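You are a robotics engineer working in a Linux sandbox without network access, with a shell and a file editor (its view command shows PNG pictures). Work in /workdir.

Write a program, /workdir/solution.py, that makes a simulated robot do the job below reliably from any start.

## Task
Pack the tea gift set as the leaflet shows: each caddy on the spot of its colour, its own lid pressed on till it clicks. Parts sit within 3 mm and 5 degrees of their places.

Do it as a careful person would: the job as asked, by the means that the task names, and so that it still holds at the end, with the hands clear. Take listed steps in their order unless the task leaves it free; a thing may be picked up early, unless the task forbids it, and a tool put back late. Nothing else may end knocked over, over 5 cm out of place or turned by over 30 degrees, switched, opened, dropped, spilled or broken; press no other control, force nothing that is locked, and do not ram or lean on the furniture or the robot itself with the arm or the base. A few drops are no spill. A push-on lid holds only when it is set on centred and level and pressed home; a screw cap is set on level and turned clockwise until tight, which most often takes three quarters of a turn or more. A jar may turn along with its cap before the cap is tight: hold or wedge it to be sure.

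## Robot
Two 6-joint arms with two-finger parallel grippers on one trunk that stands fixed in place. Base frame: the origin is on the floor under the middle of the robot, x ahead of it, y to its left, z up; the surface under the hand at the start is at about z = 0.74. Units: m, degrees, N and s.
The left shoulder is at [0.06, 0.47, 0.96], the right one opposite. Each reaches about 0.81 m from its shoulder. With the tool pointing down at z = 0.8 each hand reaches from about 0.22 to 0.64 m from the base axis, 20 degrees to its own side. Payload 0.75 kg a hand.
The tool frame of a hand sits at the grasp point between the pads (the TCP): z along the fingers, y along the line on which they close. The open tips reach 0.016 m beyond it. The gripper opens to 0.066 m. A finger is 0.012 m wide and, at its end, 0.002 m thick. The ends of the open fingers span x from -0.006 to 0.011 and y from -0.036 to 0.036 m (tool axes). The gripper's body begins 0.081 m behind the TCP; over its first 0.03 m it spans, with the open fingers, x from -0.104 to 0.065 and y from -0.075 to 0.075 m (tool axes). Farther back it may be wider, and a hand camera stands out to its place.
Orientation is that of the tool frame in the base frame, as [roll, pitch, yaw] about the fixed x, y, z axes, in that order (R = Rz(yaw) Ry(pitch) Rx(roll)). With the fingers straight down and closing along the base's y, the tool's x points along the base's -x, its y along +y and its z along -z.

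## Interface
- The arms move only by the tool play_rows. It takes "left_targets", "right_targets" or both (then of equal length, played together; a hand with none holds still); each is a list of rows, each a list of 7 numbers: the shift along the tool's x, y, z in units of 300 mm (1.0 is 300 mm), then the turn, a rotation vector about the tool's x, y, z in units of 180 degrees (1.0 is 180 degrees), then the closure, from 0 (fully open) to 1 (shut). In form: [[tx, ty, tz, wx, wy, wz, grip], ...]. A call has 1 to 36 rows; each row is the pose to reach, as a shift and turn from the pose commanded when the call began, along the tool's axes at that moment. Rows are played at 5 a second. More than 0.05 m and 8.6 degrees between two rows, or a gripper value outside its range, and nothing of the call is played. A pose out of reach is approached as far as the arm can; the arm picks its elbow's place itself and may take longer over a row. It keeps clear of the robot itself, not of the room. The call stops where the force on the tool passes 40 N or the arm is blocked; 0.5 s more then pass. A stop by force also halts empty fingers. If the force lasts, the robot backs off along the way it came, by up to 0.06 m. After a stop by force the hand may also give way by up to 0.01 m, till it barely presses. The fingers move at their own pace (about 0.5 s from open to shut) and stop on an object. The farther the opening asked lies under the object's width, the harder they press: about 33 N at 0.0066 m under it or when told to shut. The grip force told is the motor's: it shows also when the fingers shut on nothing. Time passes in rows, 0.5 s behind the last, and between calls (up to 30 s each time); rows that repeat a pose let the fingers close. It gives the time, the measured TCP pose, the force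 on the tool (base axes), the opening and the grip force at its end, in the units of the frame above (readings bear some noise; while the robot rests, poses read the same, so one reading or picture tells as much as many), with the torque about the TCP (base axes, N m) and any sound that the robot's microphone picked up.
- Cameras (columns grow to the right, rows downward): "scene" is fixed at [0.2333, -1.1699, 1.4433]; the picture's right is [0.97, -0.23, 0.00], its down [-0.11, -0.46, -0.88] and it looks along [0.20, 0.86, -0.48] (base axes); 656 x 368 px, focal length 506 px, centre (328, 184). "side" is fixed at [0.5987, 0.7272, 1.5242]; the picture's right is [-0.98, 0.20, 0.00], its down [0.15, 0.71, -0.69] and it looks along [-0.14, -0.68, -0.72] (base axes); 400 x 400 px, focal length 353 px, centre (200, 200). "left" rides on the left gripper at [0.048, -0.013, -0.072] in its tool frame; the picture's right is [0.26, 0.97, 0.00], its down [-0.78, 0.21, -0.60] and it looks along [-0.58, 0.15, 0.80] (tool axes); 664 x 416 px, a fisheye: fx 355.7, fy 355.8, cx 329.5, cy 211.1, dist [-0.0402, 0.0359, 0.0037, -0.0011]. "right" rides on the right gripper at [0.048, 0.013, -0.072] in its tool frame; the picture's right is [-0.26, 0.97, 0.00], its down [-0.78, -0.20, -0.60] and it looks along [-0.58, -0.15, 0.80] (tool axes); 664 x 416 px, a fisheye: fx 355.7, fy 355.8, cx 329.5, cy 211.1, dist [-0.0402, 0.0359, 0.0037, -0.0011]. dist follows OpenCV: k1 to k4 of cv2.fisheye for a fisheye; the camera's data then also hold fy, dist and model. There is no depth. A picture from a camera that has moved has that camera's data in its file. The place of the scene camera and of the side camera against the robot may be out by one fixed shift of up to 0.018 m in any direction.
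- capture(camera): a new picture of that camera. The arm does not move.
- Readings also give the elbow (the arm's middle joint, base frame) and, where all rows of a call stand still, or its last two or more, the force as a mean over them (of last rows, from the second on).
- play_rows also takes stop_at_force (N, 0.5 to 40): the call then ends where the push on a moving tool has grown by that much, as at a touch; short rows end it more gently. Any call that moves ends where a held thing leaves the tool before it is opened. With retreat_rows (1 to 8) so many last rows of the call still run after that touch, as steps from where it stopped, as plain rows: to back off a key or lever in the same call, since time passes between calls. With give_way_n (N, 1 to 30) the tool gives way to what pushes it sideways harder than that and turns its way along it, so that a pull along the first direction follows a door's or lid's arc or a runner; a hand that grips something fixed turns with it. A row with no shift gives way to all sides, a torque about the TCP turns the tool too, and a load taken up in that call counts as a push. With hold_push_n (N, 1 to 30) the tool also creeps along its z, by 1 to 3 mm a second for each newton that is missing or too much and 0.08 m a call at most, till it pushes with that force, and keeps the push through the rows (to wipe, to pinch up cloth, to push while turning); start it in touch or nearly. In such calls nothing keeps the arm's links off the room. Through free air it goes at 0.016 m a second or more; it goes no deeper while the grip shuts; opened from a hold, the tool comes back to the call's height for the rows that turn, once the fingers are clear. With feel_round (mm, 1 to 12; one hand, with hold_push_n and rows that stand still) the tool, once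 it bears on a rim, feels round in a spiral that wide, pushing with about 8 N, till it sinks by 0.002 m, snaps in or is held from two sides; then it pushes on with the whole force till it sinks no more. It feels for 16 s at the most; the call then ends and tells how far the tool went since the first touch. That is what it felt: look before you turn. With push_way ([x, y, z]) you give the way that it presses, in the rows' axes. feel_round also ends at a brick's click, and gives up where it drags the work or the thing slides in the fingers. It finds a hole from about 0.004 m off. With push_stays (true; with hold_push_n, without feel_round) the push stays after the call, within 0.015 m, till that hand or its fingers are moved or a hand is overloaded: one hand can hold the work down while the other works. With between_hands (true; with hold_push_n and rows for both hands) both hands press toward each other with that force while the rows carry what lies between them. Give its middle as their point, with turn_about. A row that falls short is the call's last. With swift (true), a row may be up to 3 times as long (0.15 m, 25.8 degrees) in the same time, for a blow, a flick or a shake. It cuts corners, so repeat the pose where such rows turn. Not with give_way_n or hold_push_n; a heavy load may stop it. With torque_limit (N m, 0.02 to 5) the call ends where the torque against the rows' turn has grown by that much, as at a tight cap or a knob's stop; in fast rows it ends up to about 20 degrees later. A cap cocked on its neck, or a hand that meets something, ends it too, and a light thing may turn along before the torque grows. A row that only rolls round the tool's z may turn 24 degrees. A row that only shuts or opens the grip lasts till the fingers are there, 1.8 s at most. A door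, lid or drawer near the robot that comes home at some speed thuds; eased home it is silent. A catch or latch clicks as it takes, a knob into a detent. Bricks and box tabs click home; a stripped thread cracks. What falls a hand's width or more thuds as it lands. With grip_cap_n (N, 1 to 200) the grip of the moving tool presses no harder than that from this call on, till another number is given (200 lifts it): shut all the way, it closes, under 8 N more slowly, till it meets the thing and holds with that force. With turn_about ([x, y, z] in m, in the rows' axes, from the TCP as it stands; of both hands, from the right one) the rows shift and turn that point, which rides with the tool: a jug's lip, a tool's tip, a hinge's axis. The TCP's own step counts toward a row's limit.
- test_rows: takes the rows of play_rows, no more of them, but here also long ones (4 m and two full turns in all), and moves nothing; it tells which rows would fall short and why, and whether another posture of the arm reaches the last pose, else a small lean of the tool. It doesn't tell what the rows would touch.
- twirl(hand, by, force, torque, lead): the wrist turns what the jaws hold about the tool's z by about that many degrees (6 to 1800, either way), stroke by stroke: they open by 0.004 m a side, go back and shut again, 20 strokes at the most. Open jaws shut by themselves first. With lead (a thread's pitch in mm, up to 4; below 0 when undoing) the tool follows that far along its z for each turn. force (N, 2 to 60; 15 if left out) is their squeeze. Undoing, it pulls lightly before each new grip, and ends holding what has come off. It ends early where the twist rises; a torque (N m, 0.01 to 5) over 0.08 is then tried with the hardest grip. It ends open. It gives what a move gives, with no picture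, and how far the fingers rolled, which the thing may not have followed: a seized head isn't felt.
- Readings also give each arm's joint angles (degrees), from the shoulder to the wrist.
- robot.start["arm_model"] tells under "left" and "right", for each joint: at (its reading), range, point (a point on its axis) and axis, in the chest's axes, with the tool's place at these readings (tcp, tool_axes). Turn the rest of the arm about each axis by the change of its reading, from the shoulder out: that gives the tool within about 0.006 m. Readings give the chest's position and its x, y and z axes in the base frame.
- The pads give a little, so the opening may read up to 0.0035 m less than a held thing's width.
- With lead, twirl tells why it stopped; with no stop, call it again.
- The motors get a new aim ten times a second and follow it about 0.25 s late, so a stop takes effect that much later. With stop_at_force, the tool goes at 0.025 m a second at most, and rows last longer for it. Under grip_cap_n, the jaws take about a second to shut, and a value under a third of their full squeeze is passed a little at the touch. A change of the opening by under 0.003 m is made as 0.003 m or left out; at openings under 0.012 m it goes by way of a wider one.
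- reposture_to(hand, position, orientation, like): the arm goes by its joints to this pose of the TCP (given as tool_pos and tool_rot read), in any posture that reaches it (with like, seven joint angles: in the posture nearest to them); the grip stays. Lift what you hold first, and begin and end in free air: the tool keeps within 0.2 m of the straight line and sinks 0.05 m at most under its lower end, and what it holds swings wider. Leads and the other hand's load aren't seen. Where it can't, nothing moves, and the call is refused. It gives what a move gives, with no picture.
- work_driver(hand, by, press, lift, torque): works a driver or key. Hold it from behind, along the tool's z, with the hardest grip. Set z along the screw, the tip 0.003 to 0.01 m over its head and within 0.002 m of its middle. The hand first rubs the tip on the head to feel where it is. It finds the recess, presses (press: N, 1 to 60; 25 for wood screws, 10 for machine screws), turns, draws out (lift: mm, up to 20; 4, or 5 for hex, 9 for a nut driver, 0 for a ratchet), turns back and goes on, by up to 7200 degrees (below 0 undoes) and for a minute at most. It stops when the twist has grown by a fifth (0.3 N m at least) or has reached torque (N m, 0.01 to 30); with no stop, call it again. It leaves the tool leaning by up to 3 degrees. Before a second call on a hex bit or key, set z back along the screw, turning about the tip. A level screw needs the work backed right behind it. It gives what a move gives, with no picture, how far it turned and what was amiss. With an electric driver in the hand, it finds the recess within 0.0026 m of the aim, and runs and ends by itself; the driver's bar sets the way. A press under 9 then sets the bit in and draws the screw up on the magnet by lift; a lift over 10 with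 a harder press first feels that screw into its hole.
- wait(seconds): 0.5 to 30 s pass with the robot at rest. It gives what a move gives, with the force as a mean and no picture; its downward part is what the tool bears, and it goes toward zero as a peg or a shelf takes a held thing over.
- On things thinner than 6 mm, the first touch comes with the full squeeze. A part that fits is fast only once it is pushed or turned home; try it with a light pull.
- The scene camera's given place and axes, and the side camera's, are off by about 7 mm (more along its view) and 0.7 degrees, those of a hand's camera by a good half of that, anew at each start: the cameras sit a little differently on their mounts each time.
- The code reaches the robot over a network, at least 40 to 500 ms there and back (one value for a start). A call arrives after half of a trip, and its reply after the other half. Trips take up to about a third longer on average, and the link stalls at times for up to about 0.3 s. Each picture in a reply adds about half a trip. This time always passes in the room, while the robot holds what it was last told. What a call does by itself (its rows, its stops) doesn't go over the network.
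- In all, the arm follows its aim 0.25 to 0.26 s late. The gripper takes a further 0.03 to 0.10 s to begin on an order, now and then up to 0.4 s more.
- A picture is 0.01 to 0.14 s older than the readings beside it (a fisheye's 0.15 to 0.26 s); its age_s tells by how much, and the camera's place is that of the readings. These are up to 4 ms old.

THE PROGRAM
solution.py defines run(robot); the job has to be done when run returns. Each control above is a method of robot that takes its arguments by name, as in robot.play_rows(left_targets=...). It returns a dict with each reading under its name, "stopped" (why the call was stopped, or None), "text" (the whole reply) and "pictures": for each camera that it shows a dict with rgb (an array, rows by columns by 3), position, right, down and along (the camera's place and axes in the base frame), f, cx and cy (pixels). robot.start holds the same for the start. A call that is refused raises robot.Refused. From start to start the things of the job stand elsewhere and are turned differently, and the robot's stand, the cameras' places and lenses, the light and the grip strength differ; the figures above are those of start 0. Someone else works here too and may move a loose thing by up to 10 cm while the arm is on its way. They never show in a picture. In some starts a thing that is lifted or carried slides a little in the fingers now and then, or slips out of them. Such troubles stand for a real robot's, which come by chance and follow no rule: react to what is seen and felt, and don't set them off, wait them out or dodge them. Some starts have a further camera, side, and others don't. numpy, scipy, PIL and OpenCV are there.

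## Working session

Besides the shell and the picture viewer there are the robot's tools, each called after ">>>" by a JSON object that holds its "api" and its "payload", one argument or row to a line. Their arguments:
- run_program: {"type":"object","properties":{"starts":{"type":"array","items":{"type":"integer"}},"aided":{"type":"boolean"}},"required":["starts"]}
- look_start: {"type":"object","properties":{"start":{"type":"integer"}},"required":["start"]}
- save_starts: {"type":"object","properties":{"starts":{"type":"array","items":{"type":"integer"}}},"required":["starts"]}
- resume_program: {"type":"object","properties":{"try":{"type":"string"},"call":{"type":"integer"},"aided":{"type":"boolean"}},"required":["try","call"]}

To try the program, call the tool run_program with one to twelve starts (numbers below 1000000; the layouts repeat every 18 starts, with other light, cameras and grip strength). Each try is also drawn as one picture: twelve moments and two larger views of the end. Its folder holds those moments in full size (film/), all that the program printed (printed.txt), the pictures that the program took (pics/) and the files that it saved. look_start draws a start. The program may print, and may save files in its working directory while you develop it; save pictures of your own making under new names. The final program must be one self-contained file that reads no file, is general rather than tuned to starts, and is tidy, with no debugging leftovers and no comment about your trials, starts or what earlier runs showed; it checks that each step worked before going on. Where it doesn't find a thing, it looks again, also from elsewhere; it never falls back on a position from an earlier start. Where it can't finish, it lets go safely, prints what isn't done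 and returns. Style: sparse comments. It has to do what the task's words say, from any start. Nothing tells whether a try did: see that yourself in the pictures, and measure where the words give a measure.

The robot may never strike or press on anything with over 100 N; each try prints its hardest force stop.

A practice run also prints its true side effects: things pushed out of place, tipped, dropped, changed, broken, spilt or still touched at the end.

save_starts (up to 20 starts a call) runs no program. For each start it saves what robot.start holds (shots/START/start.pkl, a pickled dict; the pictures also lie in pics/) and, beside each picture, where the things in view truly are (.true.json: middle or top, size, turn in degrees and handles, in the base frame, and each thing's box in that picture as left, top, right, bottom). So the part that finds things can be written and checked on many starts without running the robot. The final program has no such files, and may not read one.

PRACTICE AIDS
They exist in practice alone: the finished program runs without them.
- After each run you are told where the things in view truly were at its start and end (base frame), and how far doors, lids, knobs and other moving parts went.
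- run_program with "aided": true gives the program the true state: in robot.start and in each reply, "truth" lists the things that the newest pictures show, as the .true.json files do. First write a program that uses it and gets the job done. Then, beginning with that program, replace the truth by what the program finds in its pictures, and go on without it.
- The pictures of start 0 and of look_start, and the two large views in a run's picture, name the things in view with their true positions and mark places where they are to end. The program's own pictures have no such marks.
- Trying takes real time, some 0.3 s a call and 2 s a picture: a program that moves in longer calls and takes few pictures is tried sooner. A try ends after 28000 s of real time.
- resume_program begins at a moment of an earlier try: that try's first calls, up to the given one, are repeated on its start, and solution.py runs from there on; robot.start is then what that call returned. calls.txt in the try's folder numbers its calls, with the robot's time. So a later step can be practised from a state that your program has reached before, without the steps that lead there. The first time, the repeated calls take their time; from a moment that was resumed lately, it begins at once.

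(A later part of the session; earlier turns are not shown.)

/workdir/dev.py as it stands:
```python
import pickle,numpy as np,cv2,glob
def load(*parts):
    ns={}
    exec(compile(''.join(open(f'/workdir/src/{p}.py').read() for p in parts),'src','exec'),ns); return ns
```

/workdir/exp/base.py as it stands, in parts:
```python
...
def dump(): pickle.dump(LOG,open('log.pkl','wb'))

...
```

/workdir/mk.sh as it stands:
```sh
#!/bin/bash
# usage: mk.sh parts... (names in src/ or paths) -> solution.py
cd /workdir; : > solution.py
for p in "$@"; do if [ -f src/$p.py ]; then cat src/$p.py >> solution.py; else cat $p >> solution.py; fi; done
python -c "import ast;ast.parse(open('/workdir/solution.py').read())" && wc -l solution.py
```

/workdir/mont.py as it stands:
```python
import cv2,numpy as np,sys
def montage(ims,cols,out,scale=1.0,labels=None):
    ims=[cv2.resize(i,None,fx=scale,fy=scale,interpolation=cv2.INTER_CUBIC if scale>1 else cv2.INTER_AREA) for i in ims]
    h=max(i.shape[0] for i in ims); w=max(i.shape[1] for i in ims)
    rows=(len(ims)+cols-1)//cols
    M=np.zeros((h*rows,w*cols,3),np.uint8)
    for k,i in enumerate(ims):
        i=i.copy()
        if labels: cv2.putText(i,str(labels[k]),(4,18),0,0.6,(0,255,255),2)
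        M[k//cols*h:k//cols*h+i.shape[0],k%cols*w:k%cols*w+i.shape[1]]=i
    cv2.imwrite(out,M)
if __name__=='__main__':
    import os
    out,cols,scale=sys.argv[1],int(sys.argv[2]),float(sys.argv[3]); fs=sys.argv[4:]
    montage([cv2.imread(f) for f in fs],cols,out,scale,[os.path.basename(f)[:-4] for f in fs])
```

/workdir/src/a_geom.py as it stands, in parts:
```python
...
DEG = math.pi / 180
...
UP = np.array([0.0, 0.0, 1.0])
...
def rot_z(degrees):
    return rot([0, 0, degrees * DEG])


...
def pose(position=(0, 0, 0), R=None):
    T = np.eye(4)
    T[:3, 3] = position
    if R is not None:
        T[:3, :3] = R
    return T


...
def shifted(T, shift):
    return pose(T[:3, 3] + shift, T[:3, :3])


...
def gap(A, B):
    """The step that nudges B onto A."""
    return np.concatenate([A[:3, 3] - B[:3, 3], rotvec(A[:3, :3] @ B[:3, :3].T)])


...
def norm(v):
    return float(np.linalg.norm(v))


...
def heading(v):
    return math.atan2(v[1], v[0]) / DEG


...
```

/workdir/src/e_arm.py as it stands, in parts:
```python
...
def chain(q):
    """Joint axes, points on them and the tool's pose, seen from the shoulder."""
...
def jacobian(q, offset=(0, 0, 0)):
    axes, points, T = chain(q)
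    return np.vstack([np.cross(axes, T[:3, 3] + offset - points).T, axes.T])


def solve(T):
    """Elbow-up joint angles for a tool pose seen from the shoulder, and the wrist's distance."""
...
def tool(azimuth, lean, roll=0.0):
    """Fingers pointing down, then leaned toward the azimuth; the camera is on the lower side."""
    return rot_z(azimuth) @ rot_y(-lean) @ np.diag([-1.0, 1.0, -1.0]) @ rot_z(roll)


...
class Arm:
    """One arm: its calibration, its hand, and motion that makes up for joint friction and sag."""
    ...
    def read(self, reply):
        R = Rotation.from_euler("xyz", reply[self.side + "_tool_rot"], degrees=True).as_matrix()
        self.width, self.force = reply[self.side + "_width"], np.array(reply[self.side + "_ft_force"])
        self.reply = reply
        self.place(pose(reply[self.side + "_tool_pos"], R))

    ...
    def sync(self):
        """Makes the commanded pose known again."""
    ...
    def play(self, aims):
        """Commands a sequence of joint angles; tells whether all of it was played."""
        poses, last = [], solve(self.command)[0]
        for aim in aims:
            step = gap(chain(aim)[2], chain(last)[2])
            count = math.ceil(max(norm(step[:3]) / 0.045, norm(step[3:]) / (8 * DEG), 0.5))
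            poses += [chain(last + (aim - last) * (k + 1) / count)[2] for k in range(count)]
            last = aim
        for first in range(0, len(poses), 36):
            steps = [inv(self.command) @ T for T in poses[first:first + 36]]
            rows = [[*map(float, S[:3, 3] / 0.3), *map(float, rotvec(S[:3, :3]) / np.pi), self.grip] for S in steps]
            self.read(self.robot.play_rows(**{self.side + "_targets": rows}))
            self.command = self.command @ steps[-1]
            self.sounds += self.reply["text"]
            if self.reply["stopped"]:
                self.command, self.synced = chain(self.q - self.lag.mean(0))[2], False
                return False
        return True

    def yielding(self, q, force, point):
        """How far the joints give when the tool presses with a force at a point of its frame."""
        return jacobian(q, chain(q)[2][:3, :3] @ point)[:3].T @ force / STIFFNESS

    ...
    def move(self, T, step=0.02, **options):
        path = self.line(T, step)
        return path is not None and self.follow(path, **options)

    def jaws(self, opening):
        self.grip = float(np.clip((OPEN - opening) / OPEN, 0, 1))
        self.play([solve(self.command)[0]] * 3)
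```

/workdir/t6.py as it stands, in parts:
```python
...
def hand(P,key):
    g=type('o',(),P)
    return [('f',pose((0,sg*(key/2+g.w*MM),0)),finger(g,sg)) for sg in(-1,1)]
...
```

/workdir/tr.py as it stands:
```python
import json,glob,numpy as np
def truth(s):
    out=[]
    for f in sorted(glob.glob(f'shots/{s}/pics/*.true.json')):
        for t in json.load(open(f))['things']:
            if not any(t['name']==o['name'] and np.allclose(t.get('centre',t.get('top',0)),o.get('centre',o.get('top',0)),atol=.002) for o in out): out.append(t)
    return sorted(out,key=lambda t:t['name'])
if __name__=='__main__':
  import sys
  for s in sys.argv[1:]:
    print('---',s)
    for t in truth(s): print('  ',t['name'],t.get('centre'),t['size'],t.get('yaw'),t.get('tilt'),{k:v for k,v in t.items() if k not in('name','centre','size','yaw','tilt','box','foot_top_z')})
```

>>> {"api": "run_program", "payload": {
  "starts": [0],
  "aided": true
}}

```text
start 0: the program ran to its end; ended at 121 s after 67 calls; force stops 0; side effects: none; picture: runs/005_start0/film.png
truly, at the start (base frame, m): long divider middle [0.485, -0.22, 0.765], turned 0.0 degrees; short divider middle [0.33, -0.02, 0.765], turned -90.0 degrees; short divider middle [0.37, -0.02, 0.765], turned -90.0 degrees; short divider middle [0.41, -0.02, 0.765], turned -90.0 degrees; green tea caddy middle [0.518, 0.427, 0.778], turned -141.0 degrees; tea cup middle [0.639, 0.237, 0.773], turned 40.0 degrees; blue tea caddy middle [0.525, 0.28, 0.778], turned -90.0 degrees; tea cup middle [0.525, 0.195, 0.773], turned -90.0 degrees; orange tea caddy middle [0.619, 0.444, 0.775], turned 30.0 degrees; tea cup middle [0.431, 0.208, 0.773], turned 61.0 degrees; black tea caddy middle [0.423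, 0.378, 0.778], turned -74.0 degrees; tea cup middle [0.31, 0.414, 0.773], turned 24.0 degrees; case cover middle [0.487, -0.41, 0.803], turned -1.0 degrees; green caddy lid middle [0.597, 0.329, 0.756], turned 73.0 degrees; blue caddy lid middle [0.325, 0.342, 0.756], turned -86.0 degrees; orange caddy lid middle [0.355, 0.186, 0.756], turned -81.0 degrees
truly, at the end (base frame, m): long divider middle [0.485, -0.22, 0.765], turned 0.0 degrees; short divider middle [0.33, -0.02, 0.765], turned -90.0 degrees; short divider middle [0.37, -0.02, 0.765], turned -90.0 degrees; short divider middle [0.41, -0.02, 0.765], turned -90.0 degrees; green tea caddy middle [0.518, 0.427, 0.778], turned -141.0 degrees; tea cup middle [0.639, 0.237, 0.773], turned 40.0 degrees; blue tea caddy middle [0.525, 0.28, 0.778], turned -90.0 degrees; tea cup middle [0.525, 0.195, 0.773], turned -90.0 degrees; orange tea caddy middle [0.619, 0.444, 0.775], turned 30.0 degrees; tea cup middle [0.431, 0.208, 0.773], turned 61.0 degrees; black tea caddy middle [0.423, 0.378, 0.778], turned -74.0 degrees; tea cup middle [0.31, 0.414, 0.773], turned 24.0 degrees; case cover middle [0.487, -0.41, 0.803], turned -1.0 degrees; green caddy lid middle [0.597, 0.329, 0.756], turned 73.0 degrees; blue caddy lid middle [0.325, 0.342, 0.756], turned -86.0 degrees; orange caddy lid middle [0.355, 0.186, 0.756], turned -81.0 degrees
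0.24 -0.33 -0.2   0.42] tau [ 0.01 -0.57 -0.61  0.06 -0.26  0.05]
F 5 True meas [ 0.2 -0.2  1.3] dq [ 0.05  0.51  0.6  -0.34  1.08  0.68] e [ 0.05 -0.71 -0.3  -0.28 -0.25  0.68] tau [-0.05 -0.7  -0.59 -0.02 -0.27 -0.02]
F 10 True meas [0.2 0.3 1.2] dq [-0.03  1.67  1.31  0.32  2.75 -0.65] e [-0.03 -0.78 -0.48  0.44  0.07 -0.66] tau [ 0.15 -0.6  -0.49 -0.   -0.2  -0.02]
F 15 True meas [ 0.4 -0.3  1. ] dq [ 0.    2.85  2.44 -0.25  4.02  0.13] e [ 0.   -0.82 -0.25 -0.06  0.01  0.13] tau [-0.11 -0.54 -0.52 -0.08 -0.24 -0.05]
F 20 True meas [-0.1  0.3  1.1] dq [-0.04  4.24  3.48  0.05  5.02 -0.13] e [-0.04 -0.65 -0.11  0.3  -0.34 -0.14] tau [ 0.15 -0.54 -0.36 -0.02 -0.17 -0.04]
F 25 True meas [0.5 0.1 1.3] dq [ 0.02  5.93  3.89 -0.48  6.21  0.31] e [ 0.02 -0.19 -0.6  -0.17 -0.48  0.31] tau [ 0.1  -0.64 -0.58 -0.02 -0.22 -0.05]
F 30 True meas [ 0.  -0.2  1.1] dq [ 0.14  7.29  4.53 -0.64  7.9   0.57] e [ 0.14 -0.05 -0.85 -0.27 -0.13  0.57] tau [-0.14 -0.54 -0.37  0.04 -0.16  0.05]
F 20 True meas [ 0.6  0.3 -2.5] dq [ 0.05  5.41  4.21  0.    5.21 -0.3 ] e [ 0.05  0.52  0.62  0.25 -0.14 -0.31] tau [ 0.16  1.01  0.49 -0.    0.15 -0.02]
F 10 True meas [ 0.4  0.1 -2.5] dq [ 0.1   2.7   2.52 -0.3   2.89  0.63] e [ 0.1   0.25  0.73 -0.18  0.21  0.63] tau [0.07 1.11 0.67 0.01 0.24 0.  ]
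F 0 True meas [ 0.5  0.4 -2.6] dq [-0.13  0.42  0.39  1.39  0.43 -1.39] e [-0.13  0.42  0.39  1.39  0.43 -1.39] tau [ 0.26  1.21  0.74 -0.06  0.25 -0.07]
side [-0.3  0.3 -5.2] [ 2.6  1.8 -1. ]
side [-0.9  0.6 -5.1] [ 3.6  1.4 -1.6]
side [-0.1  0.6 -4.1] [ 3.   1.6 -0.9]
side [-0.8  0.7 -5.1] [-0.1 -0.1 -0.6]
side [-0.3  4.2 -3. ] [ 2.5  1.5 -1. ]
side [-1.7  7.2 -1. ] [1.8 3.4 0.6]
side [-1.9  8.2 -0.3] [1.9 2.5 0.3]
side [-2.2  8.4  0.3] [1.  2.3 1. ]
time: 121.2
left_tool_pos: [0.2997, 0.3986, 1.0001]
left_tool_rot: [-179.6, 0.8, -179.9]
left_ft_force: [0.1, -0.1, 0.1]
left_moment: [-0.01, 0.0, 0.0]
left_width: 0.066
left_finger_force: 0.1
left_joint angles: [16.5, -19.9, 0.0, 122.0, 0.1, 77.2, 16.5]
left_elbow: [0.0159, 0.4831, 1.2621]
right_tool_pos: [0.4923, -0.1146, 0.8887]
right_tool_rot: [179.9, 24.7, -134.9]
right_ft_force: [4.2, 1.6, -0.5]
right_moment: [-0.02, 0.13, -0.01]
right_width: 0.0
right_finger_force: 25.7
right_joint angles: [38.4, 30.0, 0.0, 83.5, 4.4, 42.1, -9.4]
right_elbow: [0.2181, -0.345, 1.1902]
right joints allow a turn about the tool's z of: [180.0, -160.0]
chest position: [-0.0001, 0.0001, 0.96]
chest axes: [[1.0, 0.0, 0.0], [0.0, 1.0, 0.0], [0.0, 0.0, 1.0]]
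```

```bash
cd /workdir && head -54 runs/005_start0/printed.txt; ls runs/005_start0/pics; python mont.py v/a.png 2 1 runs/005_start0/pics/*right.png runs/005_start0/pics/*scene.png
```

```text
sync 0.9  [ 0.00431612  0.42246974  0.18227218  0.11323985 -0.00221546  0.00286108]
left 0 [ -4.9  -0.3 -11.1] [0.9 1.  0. ]
left 1 [ 0.3  0.9 -2.3] [-0.1 -0.1  0.2]
left 2 [-2.5 -1.3 -4.8] [0.5 0.5 0.1]
left 3 [-2.9  0.1 -4.4] [0.4 0.5 0. ]
left 4 [-0.4 -0.3 -0.5] [0.1 0.1 0. ]
left 5 [-1.4 -0.7 -4. ] [ 0.2  0.5 -0.1]
left 6 [-0.4 -1.7 -1.1] [ 0.1  0.2 -0.2]
left 7 [-0.1 -0.7 -2.1] [ 0.   0.2 -0. ]
left 8 [-0.1 -0.   0.1] [-0.1  0.1  0.2]
left 9 [0.5 0.5 0.4] [-0.  -0.   0.1]
left 10 [-0.   1.2 -2.7] [0.2 0.2 0.2]
left 11 [ 2.  -0.9  2.6] [-0.3 -0.2  0.2]
left 12 [-0.  -0.8 -3.2] [ 0.3  0.3 -0.1]
left 13 [ 0.5  0.2 -0.1] [-0.1  0.1 -0.1]
left 14 [-0.4  1.7 -1.8] [ 0.2  0.1 -0.1]
left 15 [-0.2  0.8 -0.6] [-0.1  0.1  0.3]
creep [-0.00293909 -0.04591955  0.08080945 -0.06743532 -0.03719584  0.13547182] lag [[ 0.04  2.31  0.73  0.42  0.38  0.1 ]
 [-0.13  0.15 -0.17 -0.2  -0.09 -0.34]]
sync 40.4  [-0.07487385  0.48535062  0.20212628 -0.09055309 -0.14394215  0.04077088]
right 0 [-1.9 -0.1 -4.7] [-0.6  0.4 -0.1]
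right 1 [-1.2 -0.  -3.7] [-0.1  0.1  0.2]
right 2 [-3.3  0.3 -2.7] [-0.3  0.3  0.3]
right 3 [-2.3 -1.1 -2.4] [-0.4  0.3 -0.4]
right 4 [ 0.2 -0.2 -0.4] [-0.   0.1  0.1]
right 5 [-0.5 -0.1 -0.3] [-0.2 -0.   0.1]
right 6 [-1.6  0.4 -2.4] [-0.1  0.1  0. ]
right 7 [-2.  -1.  -1.7] [-0.3  0.1 -0.2]
right 8 [-1.6  0.7 -0.8] [-0.1  0.2  0.3]
right 9 [ 0.   0.1 -0.7] [ 0.1  0.1 -0.4]
right 10 [-0.9  0.4 -0.6] [-0.1  0.2  0.1]
right 11 [ 0.7 -0.4 -0.3] [ 0.1  0.1 -0.1]
right 12 [1.6 1.1 1.1] [ 0.3  0.  -0.1]
right 13 [ 1.3 -1.5  2. ] [ 0.3 -0.4 -0.4]
right 14 [-0.9  1.3  0.2] [-0.2  0.3  0.2]
right 15 [0.2 0.  0.7] [ 0.1 -0.1 -0.2]
creep [ 0.         -0.02552856 -0.0108234  -0.01058421  0.03625368  0.01091611] lag [[ 0.14  1.42  0.89 -0.49  0.05  0.15]
 [-0.08  0.08  0.18 -0.1   0.11  0.32]]
down 0.795 [-13.7 -13.   84.8] [-0.1 -0.2  0. ] [ 0.5  0.4 -0.5]
down 0.79 [-13.7 -13.   89.8] [-0.1 -0.2  0. ] [ 0.5  0.4 -0.5]
down 0.785 [-13.7 -13.   94.8] [-0.1 -0.2  0. ] [ 0.5  0.4 -0.5]
down 0.78 [-13.7 -13.   99.8] [-0.1 -0.2  0. ] [ 0.5  0.4 -0.5]
down 0.775 [-13.7 -13.  104.8] [-0.1 -0.2  0. ] [ 0.5  0.4 -0.5]
down 0.77 [-13.7 -13.  109.8] [-0.1 -0.2  0. ] [ 0.5  0.4 -0.5]
down 0.765 [-13.7 -13.  114.8] [-0.1 -0.2  0. ] [ 0.5  0.4 -0.5]
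down 0.76 [-13.7 -13.  119.8] [-0.1 -0.2  0. ] [ 0.5  0.4 -0.5]
down 0.755 [-13.7 -13.  124.8] [-0.1 -0.2  0. ] [ 0.5  0.4 -0.5]
down 0.75 [-13.7 -13.  129.8] [-0.1 -0.2  0. ] [ 0.5  0.4 -0.5]
F 2 True meas [0.6 0.1 1. ] dq [-0.   -0.06  0.12 -0.36  0.34  0.42] e [-0.   -0.55 -0.24 -0.33 -0.2   0.42] tau [ 0.01 -0.57 -0.61  0.06 -0.26  0.05]
F 5 True meas [ 0.2 -0.2  1.3] dq [ 0.05  0.51  0.6  -0.34  1.08  0.68] e [ 0.05 -0.71 -0.3  -0.28 -0.25  0.68] tau [-0.05 -0.7  -0.59 -0.02 -0.27 -0.02]
F 10 True meas [0.2 0.3 1.2] dq [-0.03  1.67  1.31  0.32  2.75 -0.65] e [-0.03 -0.78 -0.48  0.44  0.07 -0.66] tau [ 0.15 -0.6  -0.49 -0.   -0.2  -0.02]
F 15 True meas [ 0.4 -0.3  1. ] dq [ 0.    2.85  2.44 -0.25  4.02  0.13] e [ 0.   -0.82 -0.25 -0.06  0.01  0.13] tau [-0.11 -0.54 -0.52 -0.08 -0.24 -0.05]
F 20 True meas [-0.1  0.3  1.1] dq [-0.04  4.24  3.48  0.05  5.02 -0.13] e [-0.04 -0.65 -0.11  0.3  -0.34 -0.14] tau [ 0.15 -0.54 -0.36 -0.02 -0.17 -0.04]
F 25 True meas [0.5 0.1 1.3] dq [ 0.02  5.93  3.89 -0.48  6.21  0.31] e [ 0.02 -0.19 -0.6  -0.17 -0.48  0.31] tau [ 0.1  -0.64 -0.58 -0.02 -0.22 -0.05]
000_left.json
000_left.png
000_right.json
000_right.png
000_scene.json
000_scene.png
000_side.json
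000_side.png
070_right.json
070_right.png
071_scene.json
071_scene.png
082_right.json
082_right.png
083_scene.json
083_scene.png
```

View /workdir/v/a.png

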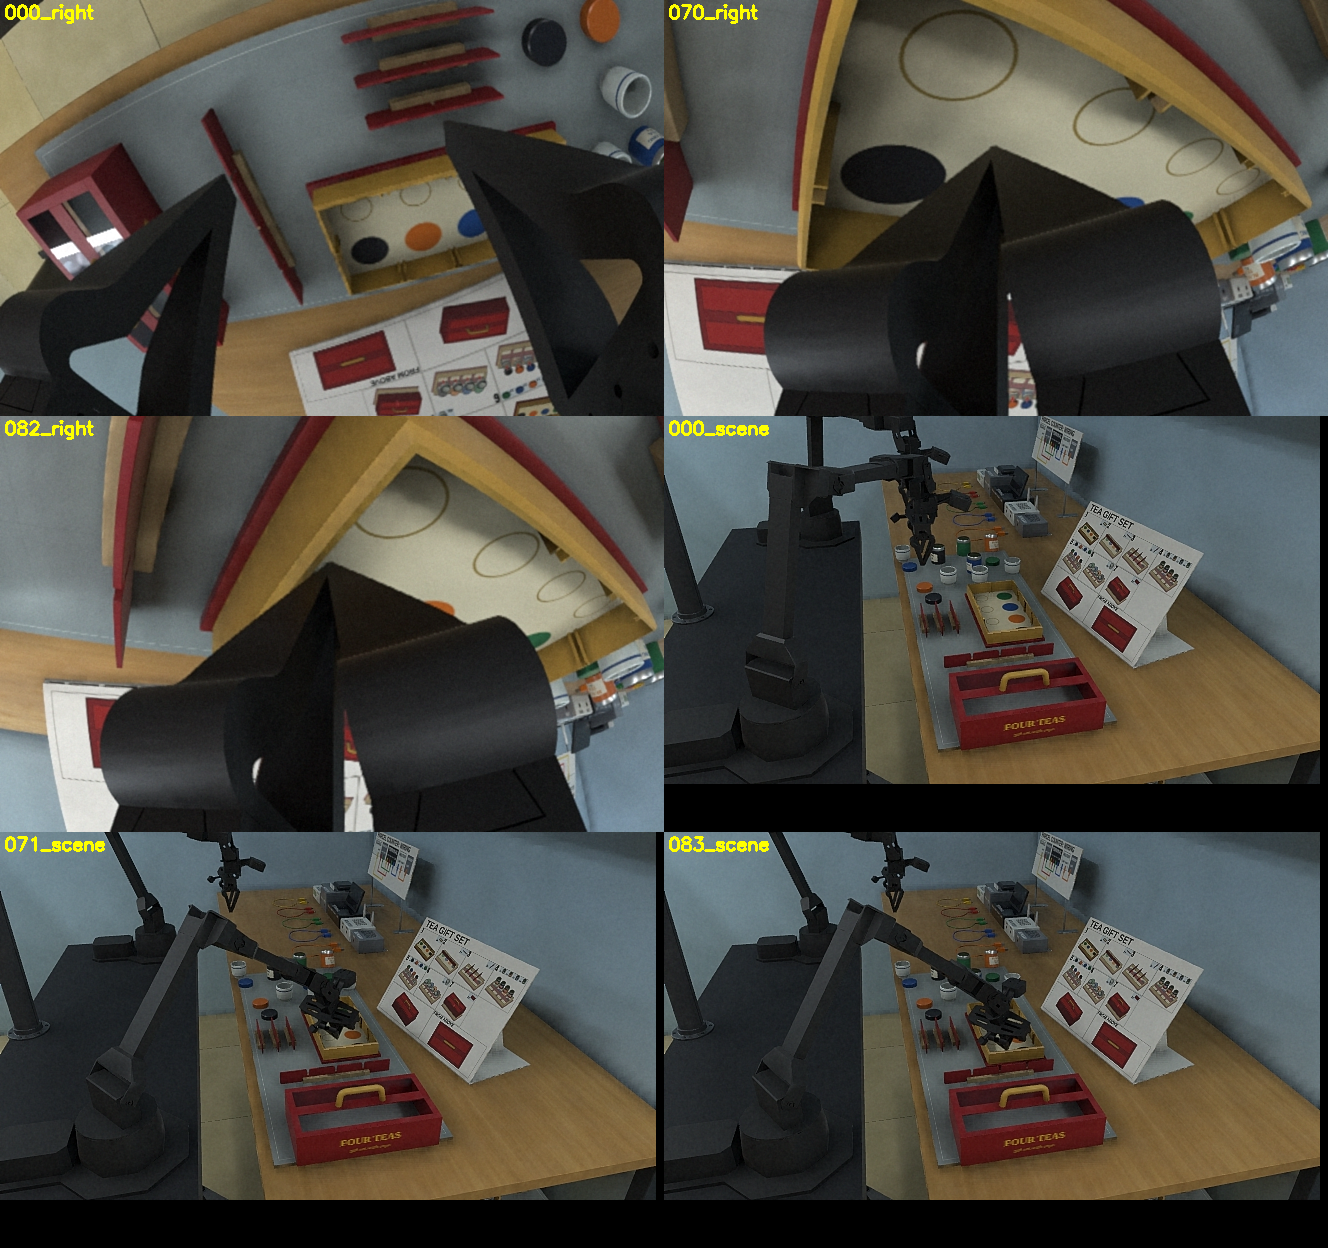

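```bash
cd /workdir && cat > exp/e5.py <<'E'

import pickle
def run(robot):
    a=Arm(robot,'left'); a.sync(); a.move(pose([0.3,0.4,1.0],tool(0,0)),0.04)
    a=Arm(robot,'right'); a.sync(); p=np.array([0.62,-0.22,0.90]); az=heading(p-a.shoulder); Z=rot_z(az)
    a.move(pose(p,tool(az,28)),0.03)
    q=a.q.copy(); out=[]
    for hold in(1,3,6):
      for size in(4,2.5,2.5,1.5):
        for sg in(-1,1):
            aim=q+sg*size*DEG*np.array([.3,.5,.5,.5,.5,.5])-a.lag.mean(0)
            a.play([aim]*hold); e1=(a.q-aim)/DEG; q1=a.q
            rest=a.q-a.lag.mean(0); a.play([rest]); e2=(a.q-q1)/DEG
            print('hold',hold,size,sg,e1.round(2),'relax',e2.round(2))
    for size in(4,2.5,2.5,1.5):
        for sg in(-1,1):
            aim=q+sg*size*DEG*np.array([.3,.5,.5,.5,.5,.5])-a.lag.mean(0)
            a.play([aim]*3+[aim+a.lag[int(sg>0)]-a.lag.mean(0)]); print('one',size,sg,((a.q-aim)/DEG).round(2))
    a.jaws(0.0)
    T=pose([0.62,-0.29,0.81],tool(az,28)); a.move(shifted(T,[0,0,.08])); 
    if robot.start['truth']:
        T=pose([0.645,-0.20,0.80],tool(az,28)); a.move(shifted(T,[0,0,.08])); a.move(T)
        for k in range(10):
            T=shifted(T,[0,0,-0.005]); a.move(T,free=False); g=gap(a.hand.T,T); print('down',T[2,3].round(3),(Z.T@g[:3]*1e3).round(1),(g[3:]/DEG).round(1),(Z.T@a.force).round(1))
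        q0=a.q.copy(); tip=np.array([0.0088,0,0.0167])
        for F in(2,5,10,15,20,25,20,10,0):
            aim=q0+a.yielding(q0,-F*UP,tip)-a.lag.mean(0); ok=a.play([aim]*5)
            J=jacobian(a.q); w=np.r_[a.reply['right_mean force'],a.reply['right_moment']]
            print('F',F,ok,'meas',(Z.T@w[:3]).round(1),'dq',((a.q-q0)/DEG).round(2),'e',((a.q-aim-a.lag.mean(0))/DEG).round(2),'tau',(J.T@w).round(2))
            if F in(2,25): pickle.dump((a.q,robot.capture(camera='right')),open(f'press{F}.pkl','wb'))
        a.move(shifted(T,[0,0,.1]))
E
./mk.sh a_geom p0_palette b_shape c_vision e_arm exp/e5.py; python tr.py 0 | grep -i cover
```

```text
615 solution.py
   case cover [0.487, -0.41, 0.803] [0.28, 0.148, 0.108] -1.0 0 {}
```

>>> {"api": "run_program", "payload": {
  "starts": [0],
  "aided": true
}}

```text
start 0: the program crashed; ended at 76 s after 55 calls; force stops 0; side effects: none; picture: runs/006_start0/film.png
truly, at the start (base frame, m): long divider middle [0.485, -0.22, 0.765], turned 0.0 degrees; short divider middle [0.33, -0.02, 0.765], turned -90.0 degrees; short divider middle [0.37, -0.02, 0.765], turned -90.0 degrees; short divider middle [0.41, -0.02, 0.765], turned -90.0 degrees; green tea caddy middle [0.518, 0.427, 0.778], turned -141.0 degrees; tea cup middle [0.639, 0.237, 0.773], turned 40.0 degrees; blue tea caddy middle [0.525, 0.28, 0.778], turned -90.0 degrees; tea cup middle [0.525, 0.195, 0.773], turned -90.0 degrees; orange tea caddy middle [0.619, 0.444, 0.775], turned 30.0 degrees; tea cup middle [0.431, 0.208, 0.773], turned 61.0 degrees; black tea caddy middle [0.423, 0.378, 0.778], turned -74.0 degrees; tea cup middle [0.31, 0.414, 0.773], turned 24.0 degrees; case cover middle [0.487, -0.41, 0.803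], turned -1.0 degrees; green caddy lid middle [0.597, 0.329, 0.756], turned 73.0 degrees; blue caddy lid middle [0.325, 0.342, 0.756], turned -86.0 degrees; orange caddy lid middle [0.355, 0.186, 0.756], turned -81.0 degrees
truly, at the end (base frame, m): long divider middle [0.485, -0.22, 0.765], turned 0.0 degrees; short divider middle [0.33, -0.02, 0.765], turned -90.0 degrees; short divider middle [0.37, -0.02, 0.765], turned -90.0 degrees; short divider middle [0.41, -0.02, 0.765], turned -90.0 degrees; green tea caddy middle [0.518, 0.427, 0.778], turned -141.0 degrees; tea cup middle [0.639, 0.237, 0.773], turned 40.0 degrees; blue tea caddy middle [0.525, 0.28, 0.778], turned -90.0 degrees; tea cup middle [0.525, 0.195, 0.773], turned -90.0 degrees; orange tea caddy middle [0.619, 0.444, 0.775], turned 30.0 degrees; tea cup middle [0.431, 0.208, 0.773], turned 61.0 degrees; black tea caddy middle [0.423, 0.378, 0.778], turned -74.0 degrees; tea cup middle [0.31, 0.414, 0.773], turned 24.0 degrees; case cover middle [0.487, -0.41, 0.803], turned -1.0 degrees; green caddy lid middle [0.597, 0.329, 0.756], turned 73.0 degrees; blue caddy lid middle [0.325, 0.342, 0.756], turned -86.0 degrees; orange caddy lid middle [0.355, 0.186, 0.756], turned -81.0 degrees
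18  0.2  -0.19]
hold 3 4 -1 [0.05 1.87 0.99 0.09 0.29 0.03] relax [ 0.02  0.02 -0.18  0.07  0.06 -0.11]
hold 3 4 1 [-0.01 -0.13  1.08 -0.17 -0.36 -0.38] relax [-0.01 -0.01  0.62  0.14 -0.1  -0.28]
hold 3 2.5 -1 [-0.01  1.65  1.61 -0.33 -0.08  0.37] relax [-0.1  -0.05  0.36  0.19 -0.02 -0.41]
hold 3 2.5 1 [-0.25  0.62 -0.17  0.15  0.24 -0.29] relax [-0.02  0.07  0.18  0.02 -0.05 -0.03]
hold 3 2.5 -1 [-0.09  2.    1.26  0.22 -0.08 -0.35] relax [ 0.01 -0.14  0.62  0.04 -0.27 -0.11]
hold 3 2.5 1 [-0.18  0.19  0.95 -0.3  -0.74 -0.4 ] relax [ 0.01 -0.01  0.66  0.07 -0.25 -0.13]
hold 3 1.5 -1 [-0.14  2.23  1.    0.62 -0.11 -0.5 ] relax [-0.09 -0.05  0.14  0.12  0.01 -0.26]
hold 3 1.5 1 [-0.2   0.66  0.18 -0.07  0.18 -0.46] relax [ 0.05  0.07  0.06 -0.11  0.07  0.03]
hold 6 4 -1 [ 0.08  2.67 -0.35  0.09  0.95  0.22] relax [ 0.    0.05 -0.09 -0.07  0.14  0.13]
hold 6 4 1 [ 0.06  0.93 -0.59 -0.26  0.34 -0.15] relax [0.   0.07 0.04 0.01 0.09 0.  ]
hold 6 2.5 -1 [-0.24  2.2   0.58  0.56  0.51 -0.3 ] relax [-0.01 -0.06  0.58 -0.01 -0.12 -0.  ]
hold 6 2.5 1 [-0.06  0.3   0.61 -0.23 -0.21 -0.33] relax [-0.04  0.01  0.39  0.17 -0.1  -0.16]
hold 6 2.5 -1 [ 0.08  2.17  0.94 -0.02 -0.02  0.32] relax [-0.07 -0.06  0.62  0.09 -0.07 -0.22]
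hold 6 2.5 1 [-0.05 -0.29  1.32 -0.23 -0.34  0.14] relax [-0.04  0.01  0.67  0.11  0.02 -0.2 ]
hold 6 1.5 -1 [-0.11  1.9   1.05  0.41  0.27 -0.06] relax [-0.03 -0.13  0.78  0.07 -0.36 -0.17]
hold 6 1.5 1 [-0.16  0.26  1.07  0.19 -0.22 -0.61] relax [-0.03 -0.02  0.47  0.03  0.15 -0.05]
one 4 -1 [-0.17  2.4   1.93  0.75 -0.55 -0.29]
one 4 1 [ 0.08 -0.41 -1.56 -0.4   2.06  0.08]
Traceback (most recent call last):
  File "solution.py", line 602, in run
    a.play([aim]*3+[aim+a.lag[int(sg>0)]-a.lag.mean(0)]); print('one',size,sg,((a.q-aim)/DEG).round(2))
    ~~~~~~^^^^^^^^^^^^^^^^^^^^^^^^^^^^^^^^^^^^^^^^^^^^^^
  File "solution.py", line 539, in play
    self.read(self.robot.play_rows(**{self.side + "_targets": rows}))
              ~~~~~~~~~~~~~~~~~~~~^^^^^^^^^^^^^^^^^^^^^^^^^^^^^^^^^^
Refused: row 1 steps farther than a row can; nothing moved
```

```bash
cd /workdir && cat runs/006_start0/printed.txt
```

```text
hold 1 4 -1 [ 0.39  2.07  0.9  -0.17  0.41  0.68] relax [-0.04 -0.15  0.54  0.15 -0.2  -0.32]
hold 1 4 1 [ 0.38  0.11  0.41 -0.71 -0.33  0.44] relax [-0.06 -0.07  0.32  0.13 -0.06 -0.04]
hold 1 2.5 -1 [ 0.23  1.87  1.3  -0.12  0.33  0.69] relax [ 0.02 -0.08  0.93 -0.18 -0.35  0.14]
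hold 1 2.5 1 [-0.04 -0.15  0.91 -0.25 -0.26 -0.3 ] relax [ 0.01 -0.02  0.38  0.04  0.04  0.18]
hold 1 2.5 -1 [0.08 2.41 0.79 0.26 0.19 0.11] relax [ 0.03 -0.1   0.16 -0.23 -0.06  0.28]
hold 1 2.5 1 [-0.08  0.49 -0.01 -0.09  0.12 -0.43] relax [-0.03 -0.05  0.25  0.16  0.09 -0.13]
hold 1 1.5 -1 [-0.12  2.03  1.04  0.13  0.34  0.12] relax [-0.04 -0.03  0.2   0.01 -0.17 -0.21]
hold 1 1.5 1 [-0.35  0.47  0.1   0.29  0.05 -0.85] relax [-0.08  0.05 -0.04  0.18  0.2  -0.19]
hold 3 4 -1 [0.05 1.87 0.99 0.09 0.29 0.03] relax [ 0.02  0.02 -0.18  0.07  0.06 -0.11]
hold 3 4 1 [-0.01 -0.13  1.08 -0.17 -0.36 -0.38] relax [-0.01 -0.01  0.62  0.14 -0.1  -0.28]
hold 3 2.5 -1 [-0.01  1.65  1.61 -0.33 -0.08  0.37] relax [-0.1  -0.05  0.36  0.19 -0.02 -0.41]
hold 3 2.5 1 [-0.25  0.62 -0.17  0.15  0.24 -0.29] relax [-0.02  0.07  0.18  0.02 -0.05 -0.03]
hold 3 2.5 -1 [-0.09  2.    1.26  0.22 -0.08 -0.35] relax [ 0.01 -0.14  0.62  0.04 -0.27 -0.11]
hold 3 2.5 1 [-0.18  0.19  0.95 -0.3  -0.74 -0.4 ] relax [ 0.01 -0.01  0.66  0.07 -0.25 -0.13]
hold 3 1.5 -1 [-0.14  2.23  1.    0.62 -0.11 -0.5 ] relax [-0.09 -0.05  0.14  0.12  0.01 -0.26]
hold 3 1.5 1 [-0.2   0.66  0.18 -0.07  0.18 -0.46] relax [ 0.05  0.07  0.06 -0.11  0.07  0.03]
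hold 6 4 -1 [ 0.08  2.67 -0.35  0.09  0.95  0.22] relax [ 0.    0.05 -0.09 -0.07  0.14  0.13]
hold 6 4 1 [ 0.06  0.93 -0.59 -0.26  0.34 -0.15] relax [0.   0.07 0.04 0.01 0.09 0.  ]
hold 6 2.5 -1 [-0.24  2.2   0.58  0.56  0.51 -0.3 ] relax [-0.01 -0.06  0.58 -0.01 -0.12 -0.  ]
hold 6 2.5 1 [-0.06  0.3   0.61 -0.23 -0.21 -0.33] relax [-0.04  0.01  0.39  0.17 -0.1  -0.16]
hold 6 2.5 -1 [ 0.08  2.17  0.94 -0.02 -0.02  0.32] relax [-0.07 -0.06  0.62  0.09 -0.07 -0.22]
hold 6 2.5 1 [-0.05 -0.29  1.32 -0.23 -0.34  0.14] relax [-0.04  0.01  0.67  0.11  0.02 -0.2 ]
hold 6 1.5 -1 [-0.11  1.9   1.05  0.41  0.27 -0.06] relax [-0.03 -0.13  0.78  0.07 -0.36 -0.17]
hold 6 1.5 1 [-0.16  0.26  1.07  0.19 -0.22 -0.61] relax [-0.03 -0.02  0.47  0.03  0.15 -0.05]
one 4 -1 [-0.17  2.4   1.93  0.75 -0.55 -0.29]
one 4 1 [ 0.08 -0.41 -1.56 -0.4   2.06  0.08]
Traceback (most recent call last):
  File "solution.py", line 602, in run
    a.play([aim]*3+[aim+a.lag[int(sg>0)]-a.lag.mean(0)]); print('one',size,sg,((a.q-aim)/DEG).round(2))
    ~~~~~~^^^^^^^^^^^^^^^^^^^^^^^^^^^^^^^^^^^^^^^^^^^^^^
  File "solution.py", line 539, in play
    self.read(self.robot.play_rows(**{self.side + "_targets": rows}))
              ~~~~~~~~~~~~~~~~~~~~^^^^^^^^^^^^^^^^^^^^^^^^^^^^^^^^^^
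Refused: row 1 steps farther than a row can; nothing moved
```

```bash
cd /workdir && cat > t11.py <<'E'
from dev import *
globals().update(load('a_geom','p0_palette','b_shape','c_vision','e_arm'))
np.set_printoptions(precision=2,suppress=True,linewidth=200)
L=pickle.load(open('runs/004_start0/log.pkl','rb')); s='left'; sh=np.array([.06,.47,.96]); D=[]
for k,(tag,r,c) in enumerate(L):
    T=pose(np.array(r[s+'_tool_pos'])-sh,Rotation.from_euler('xyz',r[s+'_tool_rot'],degrees=True).as_matrix())
    qj=np.delete(r[s+'_joint angles'],2)*[-1,1,1,-1,1,-1]; qp=solve(T)[0]/DEG; qc=solve(pose(c[s][0]-sh,c[s][1]))[0]/DEG
    D.append(qp-qj)
    if k<40 or k>126: print(f'{tag:5s}','cmd',qc[[1,2,4]],'joint',qj[[1,2,4]],'pose',qp[[1,2,4]],'e',(qj-qc)[[1,2,4]])
print(np.mean(D,0),np.std(D,0))
E
python t11.py
```

```text
wait  cmd [26.65 87.95 37.4 ] joint [26.  88.2 37.3] pose [25.87 88.33 37.3 ] e [-0.65  0.25 -0.1 ]
wait  cmd [26.65 87.95 37.4 ] joint [26.  88.3 37.3] pose [25.88 88.42 37.2 ] e [-0.65  0.35 -0.1 ]
wait  cmd [26.65 87.95 37.4 ] joint [26.  88.3 37.3] pose [25.87 88.49 37.14] e [-0.65  0.35 -0.1 ]
wait  cmd [26.65 87.95 37.4 ] joint [26.  88.3 37.3] pose [25.89 88.5  37.2 ] e [-0.65  0.35 -0.1 ]
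wait  cmd [26.65 87.95 37.4 ] joint [26.  88.4 37.3] pose [25.91 88.56 37.13] e [-0.65  0.45 -0.1 ]
wait  cmd [26.65 87.95 37.4 ] joint [26.  88.4 37.2] pose [25.99 88.48 37.23] e [-0.65  0.45 -0.2 ]
z+    cmd [26.49 87.8  37.71] joint [26.  88.4 37.2] pose [25.98 88.53 37.19] e [-0.49  0.6  -0.51]
z+    cmd [26.33 87.65 38.02] joint [26.1 88.4 37.5] pose [25.99 88.51 37.4 ] e [-0.23  0.75 -0.52]
z+    cmd [26.18 87.49 38.33] joint [26.1 88.4 37.9] pose [26.01 88.46 37.83] e [-0.08  0.91 -0.43]
z+    cmd [26.02 87.33 38.64] joint [26.1 88.  38.3] pose [25.99 88.04 38.27] e [ 0.08  0.67 -0.34]
z+    cmd [25.87 87.17 38.96] joint [26.1 87.8 38.7] pose [25.94 87.94 38.52] e [ 0.23  0.63 -0.26]
z+    cmd [25.72 87.01 39.27] joint [26.1 87.5 39.2] pose [25.97 87.61 39.12] e [ 0.38  0.49 -0.07]
z+    cmd [25.57 86.84 39.59] joint [26.  87.3 39.5] pose [25.96 87.42 39.42] e [ 0.43  0.46 -0.09]
z+    cmd [25.43 86.67 39.9 ] joint [26.  87.2 39.8] pose [25.95 87.33 39.72] e [ 0.57  0.53 -0.1 ]
z+    cmd [25.28 86.5  40.22] joint [26.  87.1 40. ] pose [25.93 87.28 39.88] e [ 0.72  0.6  -0.22]
z+    cmd [25.14 86.33 40.54] joint [26.  87.  40.3] pose [25.93 87.12 40.25] e [ 0.86  0.67 -0.24]
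z+    cmd [25.   86.15 40.85] joint [26.  86.7 40.7] pose [25.89 86.86 40.65] e [ 1.    0.55 -0.15]
z+    cmd [24.86 85.97 41.17] joint [26.  86.5 41. ] pose [25.87 86.66 40.86] e [ 1.14  0.53 -0.17]
z+    cmd [24.72 85.78 41.49] joint [25.9 86.1 41.4] pose [25.86 86.24 41.3 ] e [ 1.18  0.32 -0.09]
z+    cmd [24.59 85.6  41.82] joint [25.9 86.1 41.5] pose [25.84 86.2  41.46] e [ 1.31  0.5  -0.32]
z-    cmd [24.72 85.78 41.49] joint [25.9 86.  41.5] pose [25.78 86.18 41.44] e [1.18 0.22 0.01]
z-    cmd [24.86 85.97 41.17] joint [25.9 86.  41.5] pose [25.79 86.08 41.53] e [1.04 0.03 0.33]
z-    cmd [25.   86.15 40.85] joint [25.8 86.  41.1] pose [25.72 86.19 40.99] e [ 0.8  -0.15  0.25]
z-    cmd [25.14 86.33 40.54] joint [25.8 86.  41.1] pose [25.75 86.1  41.05] e [ 0.66 -0.33  0.56]
z-    cmd [25.28 86.5  40.22] joint [25.8 86.  40.7] pose [25.72 86.13 40.66] e [ 0.52 -0.5   0.48]
z-    cmd [25.43 86.67 39.9 ] joint [25.8 86.  40.3] pose [25.74 86.14 40.22] e [ 0.37 -0.67  0.4 ]
z-    cmd [25.57 86.84 39.59] joint [25.8 86.4 39.9] pose [25.7  86.56 39.84] e [ 0.23 -0.44  0.31]
z-    cmd [25.72 87.01 39.27] joint [25.8 86.5 39.7] pose [25.67 86.67 39.56] e [ 0.08 -0.51  0.43]
z-    cmd [25.87 87.17 38.96] joint [25.8 86.8 39.4] pose [25.8  86.82 39.38] e [-0.07 -0.37  0.44]
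z-    cmd [26.02 87.33 38.64] joint [25.8 87.  39. ] pose [25.71 87.16 39.03] e [-0.22 -0.33  0.36]
z-    cmd [26.18 87.49 38.33] joint [25.8 87.2 38.7] pose [25.75 87.31 38.64] e [-0.38 -0.29  0.37]
z-    cmd [26.33 87.65 38.02] joint [25.9 87.3 38.5] pose [25.79 87.32 38.49] e [-0.43 -0.35  0.48]
z-    cmd [26.49 87.8  37.71] joint [26.1 87.3 38.2] pose [26.02 87.48 38.01] e [-0.39 -0.5   0.49]
z-    cmd [26.65 87.95 37.4 ] joint [26.4 87.3 37.9] pose [26.35 87.37 37.89] e [-0.25 -0.65  0.5 ]
z-    cmd [26.81 88.1  37.09] joint [26.5 87.6 37.5] pose [26.43 87.74 37.33] e [-0.31 -0.5   0.41]
z-    cmd [26.97 88.25 36.78] joint [26.8 87.7 37.2] pose [26.7  87.77 37.24] e [-0.17 -0.55  0.42]
r+    cmd [27.24 87.8  36.96] joint [27.1 87.7 37.2] pose [27.02 87.79 37.19] e [-0.14 -0.1   0.24]
r+    cmd [27.5  87.35 37.15] joint [27.2 87.7 37.2] pose [27.18 87.78 37.14] e [-0.3   0.35  0.05]
r+    cmd [27.76 86.91 37.33] joint [27.5 87.4 37.2] pose [27.38 87.52 37.11] e [-0.26  0.49 -0.13]
r+    cmd [28.02 86.45 37.52] joint [27.7 86.9 37.5] pose [27.63 86.99 37.38] e [-0.32  0.45 -0.02]
dn    cmd [28.66 87.66 35.19] joint [28.3 87.3 35.5] pose [28.16 87.41 35.33] e [-0.36 -0.36  0.31]
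up    cmd [26.29 85.4  39.81] joint [27.6 86.3 39.2] pose [27.54 86.29 39.17] e [ 1.31  0.9  -0.61]
dn    cmd [28.66 87.66 35.19] joint [27.8 87.9 35.2] pose [27.74 88.1  35.07] e [-0.86  0.24  0.01]
up    cmd [26.29 85.4  39.81] joint [27.5 86.5 39.2] pose [27.39 86.67 39.05] e [ 1.21  1.1  -0.61]
dn    cmd [28.66 87.66 35.19] joint [28.1 87.5 35.6] pose [27.95 87.79 35.37] e [-0.56 -0.16  0.41]
up    cmd [26.29 85.4  39.81] joint [27.3 86.2 39.7] pose [27.22 86.33 39.56] e [ 1.01  0.8  -0.11]
dn    cmd [28.66 87.66 35.19] joint [28.2 86.7 36.3] pose [28.07 86.86 36.28] e [-0.46 -0.96  1.11]
r     cmd [34.06 78.16 39.29] joint [33.5 78.6 39.6] pose [33.41 78.75 39.45] e [-0.56  0.44  0.31]
r     cmd [28.66 87.66 35.19] joint [30.1 86.5 36.2] pose [30.01 86.61 36.09] e [ 1.44 -1.16  1.01]
t     cmd [28.81 87.4  35.45] joint [30.  86.8 36. ] pose [29.9  86.98 35.88] e [ 1.19 -0.6   0.55]
t     cmd [28.66 87.66 35.19] joint [30.  86.7 36. ] pose [29.96 86.81 36.04] e [ 1.34 -0.96  0.81]
still cmd [28.66 87.66 35.19] joint [30.  86.8 36. ] pose [29.94 86.86 35.91] e [ 1.34 -0.86  0.81]
still cmd [28.66 87.66 35.19] joint [30.  86.8 36. ] pose [29.91 86.87 35.93] e [ 1.34 -0.86  0.81]
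still cmd [28.66 87.66 35.19] joint [30.  86.8 36. ] pose [29.91 86.83 35.97] e [ 1.34 -0.86  0.81]
[-0.   -0.09  0.13  0.01 -0.08 -0.06] [0.03 0.03 0.05 0.06 0.06 0.08]
```

```bash
cd /workdir && python - <<'E'
s=open('src/e_arm.py').read()
s=s.replace("max(norm(step[:3]) / 0.045, norm(step[3:]) / (8 * DEG), 0.5)","max(norm(step[:3]) / 0.04, norm(step[3:]) / (7 * DEG), 0.5)")
open('src/e_arm.py','w').write(s)
E
cat > exp/e5.py <<'E'

import pickle
def run(robot):
    a=Arm(robot,'left'); a.sync(); a.move(pose([0.3,0.4,1.0],tool(0,0)),0.04)
    a=Arm(robot,'right'); a.sync(); p=np.array([0.62,-0.22,0.90]); az=heading(p-a.shoulder); Z=rot_z(az)
    a.move(pose(p,tool(az,28)),0.03)
    q=a.q.copy(); out=[]
    def rp(aim):
        T=chain(aim)[2]; a.read(robot.reposture_to(hand='right',position=(T[:3,3]+a.shoulder).tolist(),orientation=Rotation.from_matrix(T[:3,:3]).as_euler('xyz',degrees=True).tolist())); a.command=T
    def show(tag,aim):
        g=gap(chain(a.q)[2],chain(aim)[2]); print(tag,a.reply['time'],((a.q-aim)/DEG).round(2),(Z.T@g[:3]*1e3).round(1))
    d=2*DEG*np.array([.3,.5,.5,.5,.5,.5])
    for mode in('repost','slow','fast'):
        rp(q)
        for k in range(6):
            for sg in(-1,1):
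                aim=q+sg*d
                if mode=='repost': rp(aim); a.read(robot.wait(seconds=1.0))
                elif mode=='slow': a.play([q+sg*d*u for u in np.linspace(-1,1,9)[1:]]+[aim]*4)
                else: a.play([aim]*6)
                show(f'{mode} {sg:2d}',aim)
    a.jaws(0.0)
    T=pose([0.645,-0.20,0.80],tool(az,28)); a.move(shifted(T,[0,0,.08])); a.move(T)
    for k in range(8):
        T=shifted(T,[0,0,-0.006]); a.move(T,free=False); g=gap(a.hand.T,T); print('down',T[2,3].round(3),(Z.T@g[:3]*1e3).round(1),(g[3:]/DEG).round(1),(Z.T@a.force).round(1))
    q0=a.q.copy(); tip=np.array([0.0088,0,0.0167])
    for F in(2,5,10,15,20,25,20,10,0):
        aim=q0+a.yielding(q0,-F*UP,tip)-a.lag.mean(0); ok=a.play([aim]*6)
        J=jacobian(a.q); w=np.r_[a.reply['right_mean force'],a.reply['right_moment']]
        print('F',F,ok,'meas',(Z.T@w[:3]).round(1),'dq',((a.q-q0)/DEG).round(2),'e',((a.q-aim-a.lag.mean(0))/DEG).round(2),'tau',(J.T@w).round(2))
        if F in(2,25): pickle.dump((a.q,robot.capture(camera='right')),open(f'press{F}.pkl','wb'))
    a.move(shifted(T,[0,0,.1]))
E
./mk.sh a_geom p0_palette b_shape c_vision e_arm exp/e5.py
```

```text
616 solution.py
```

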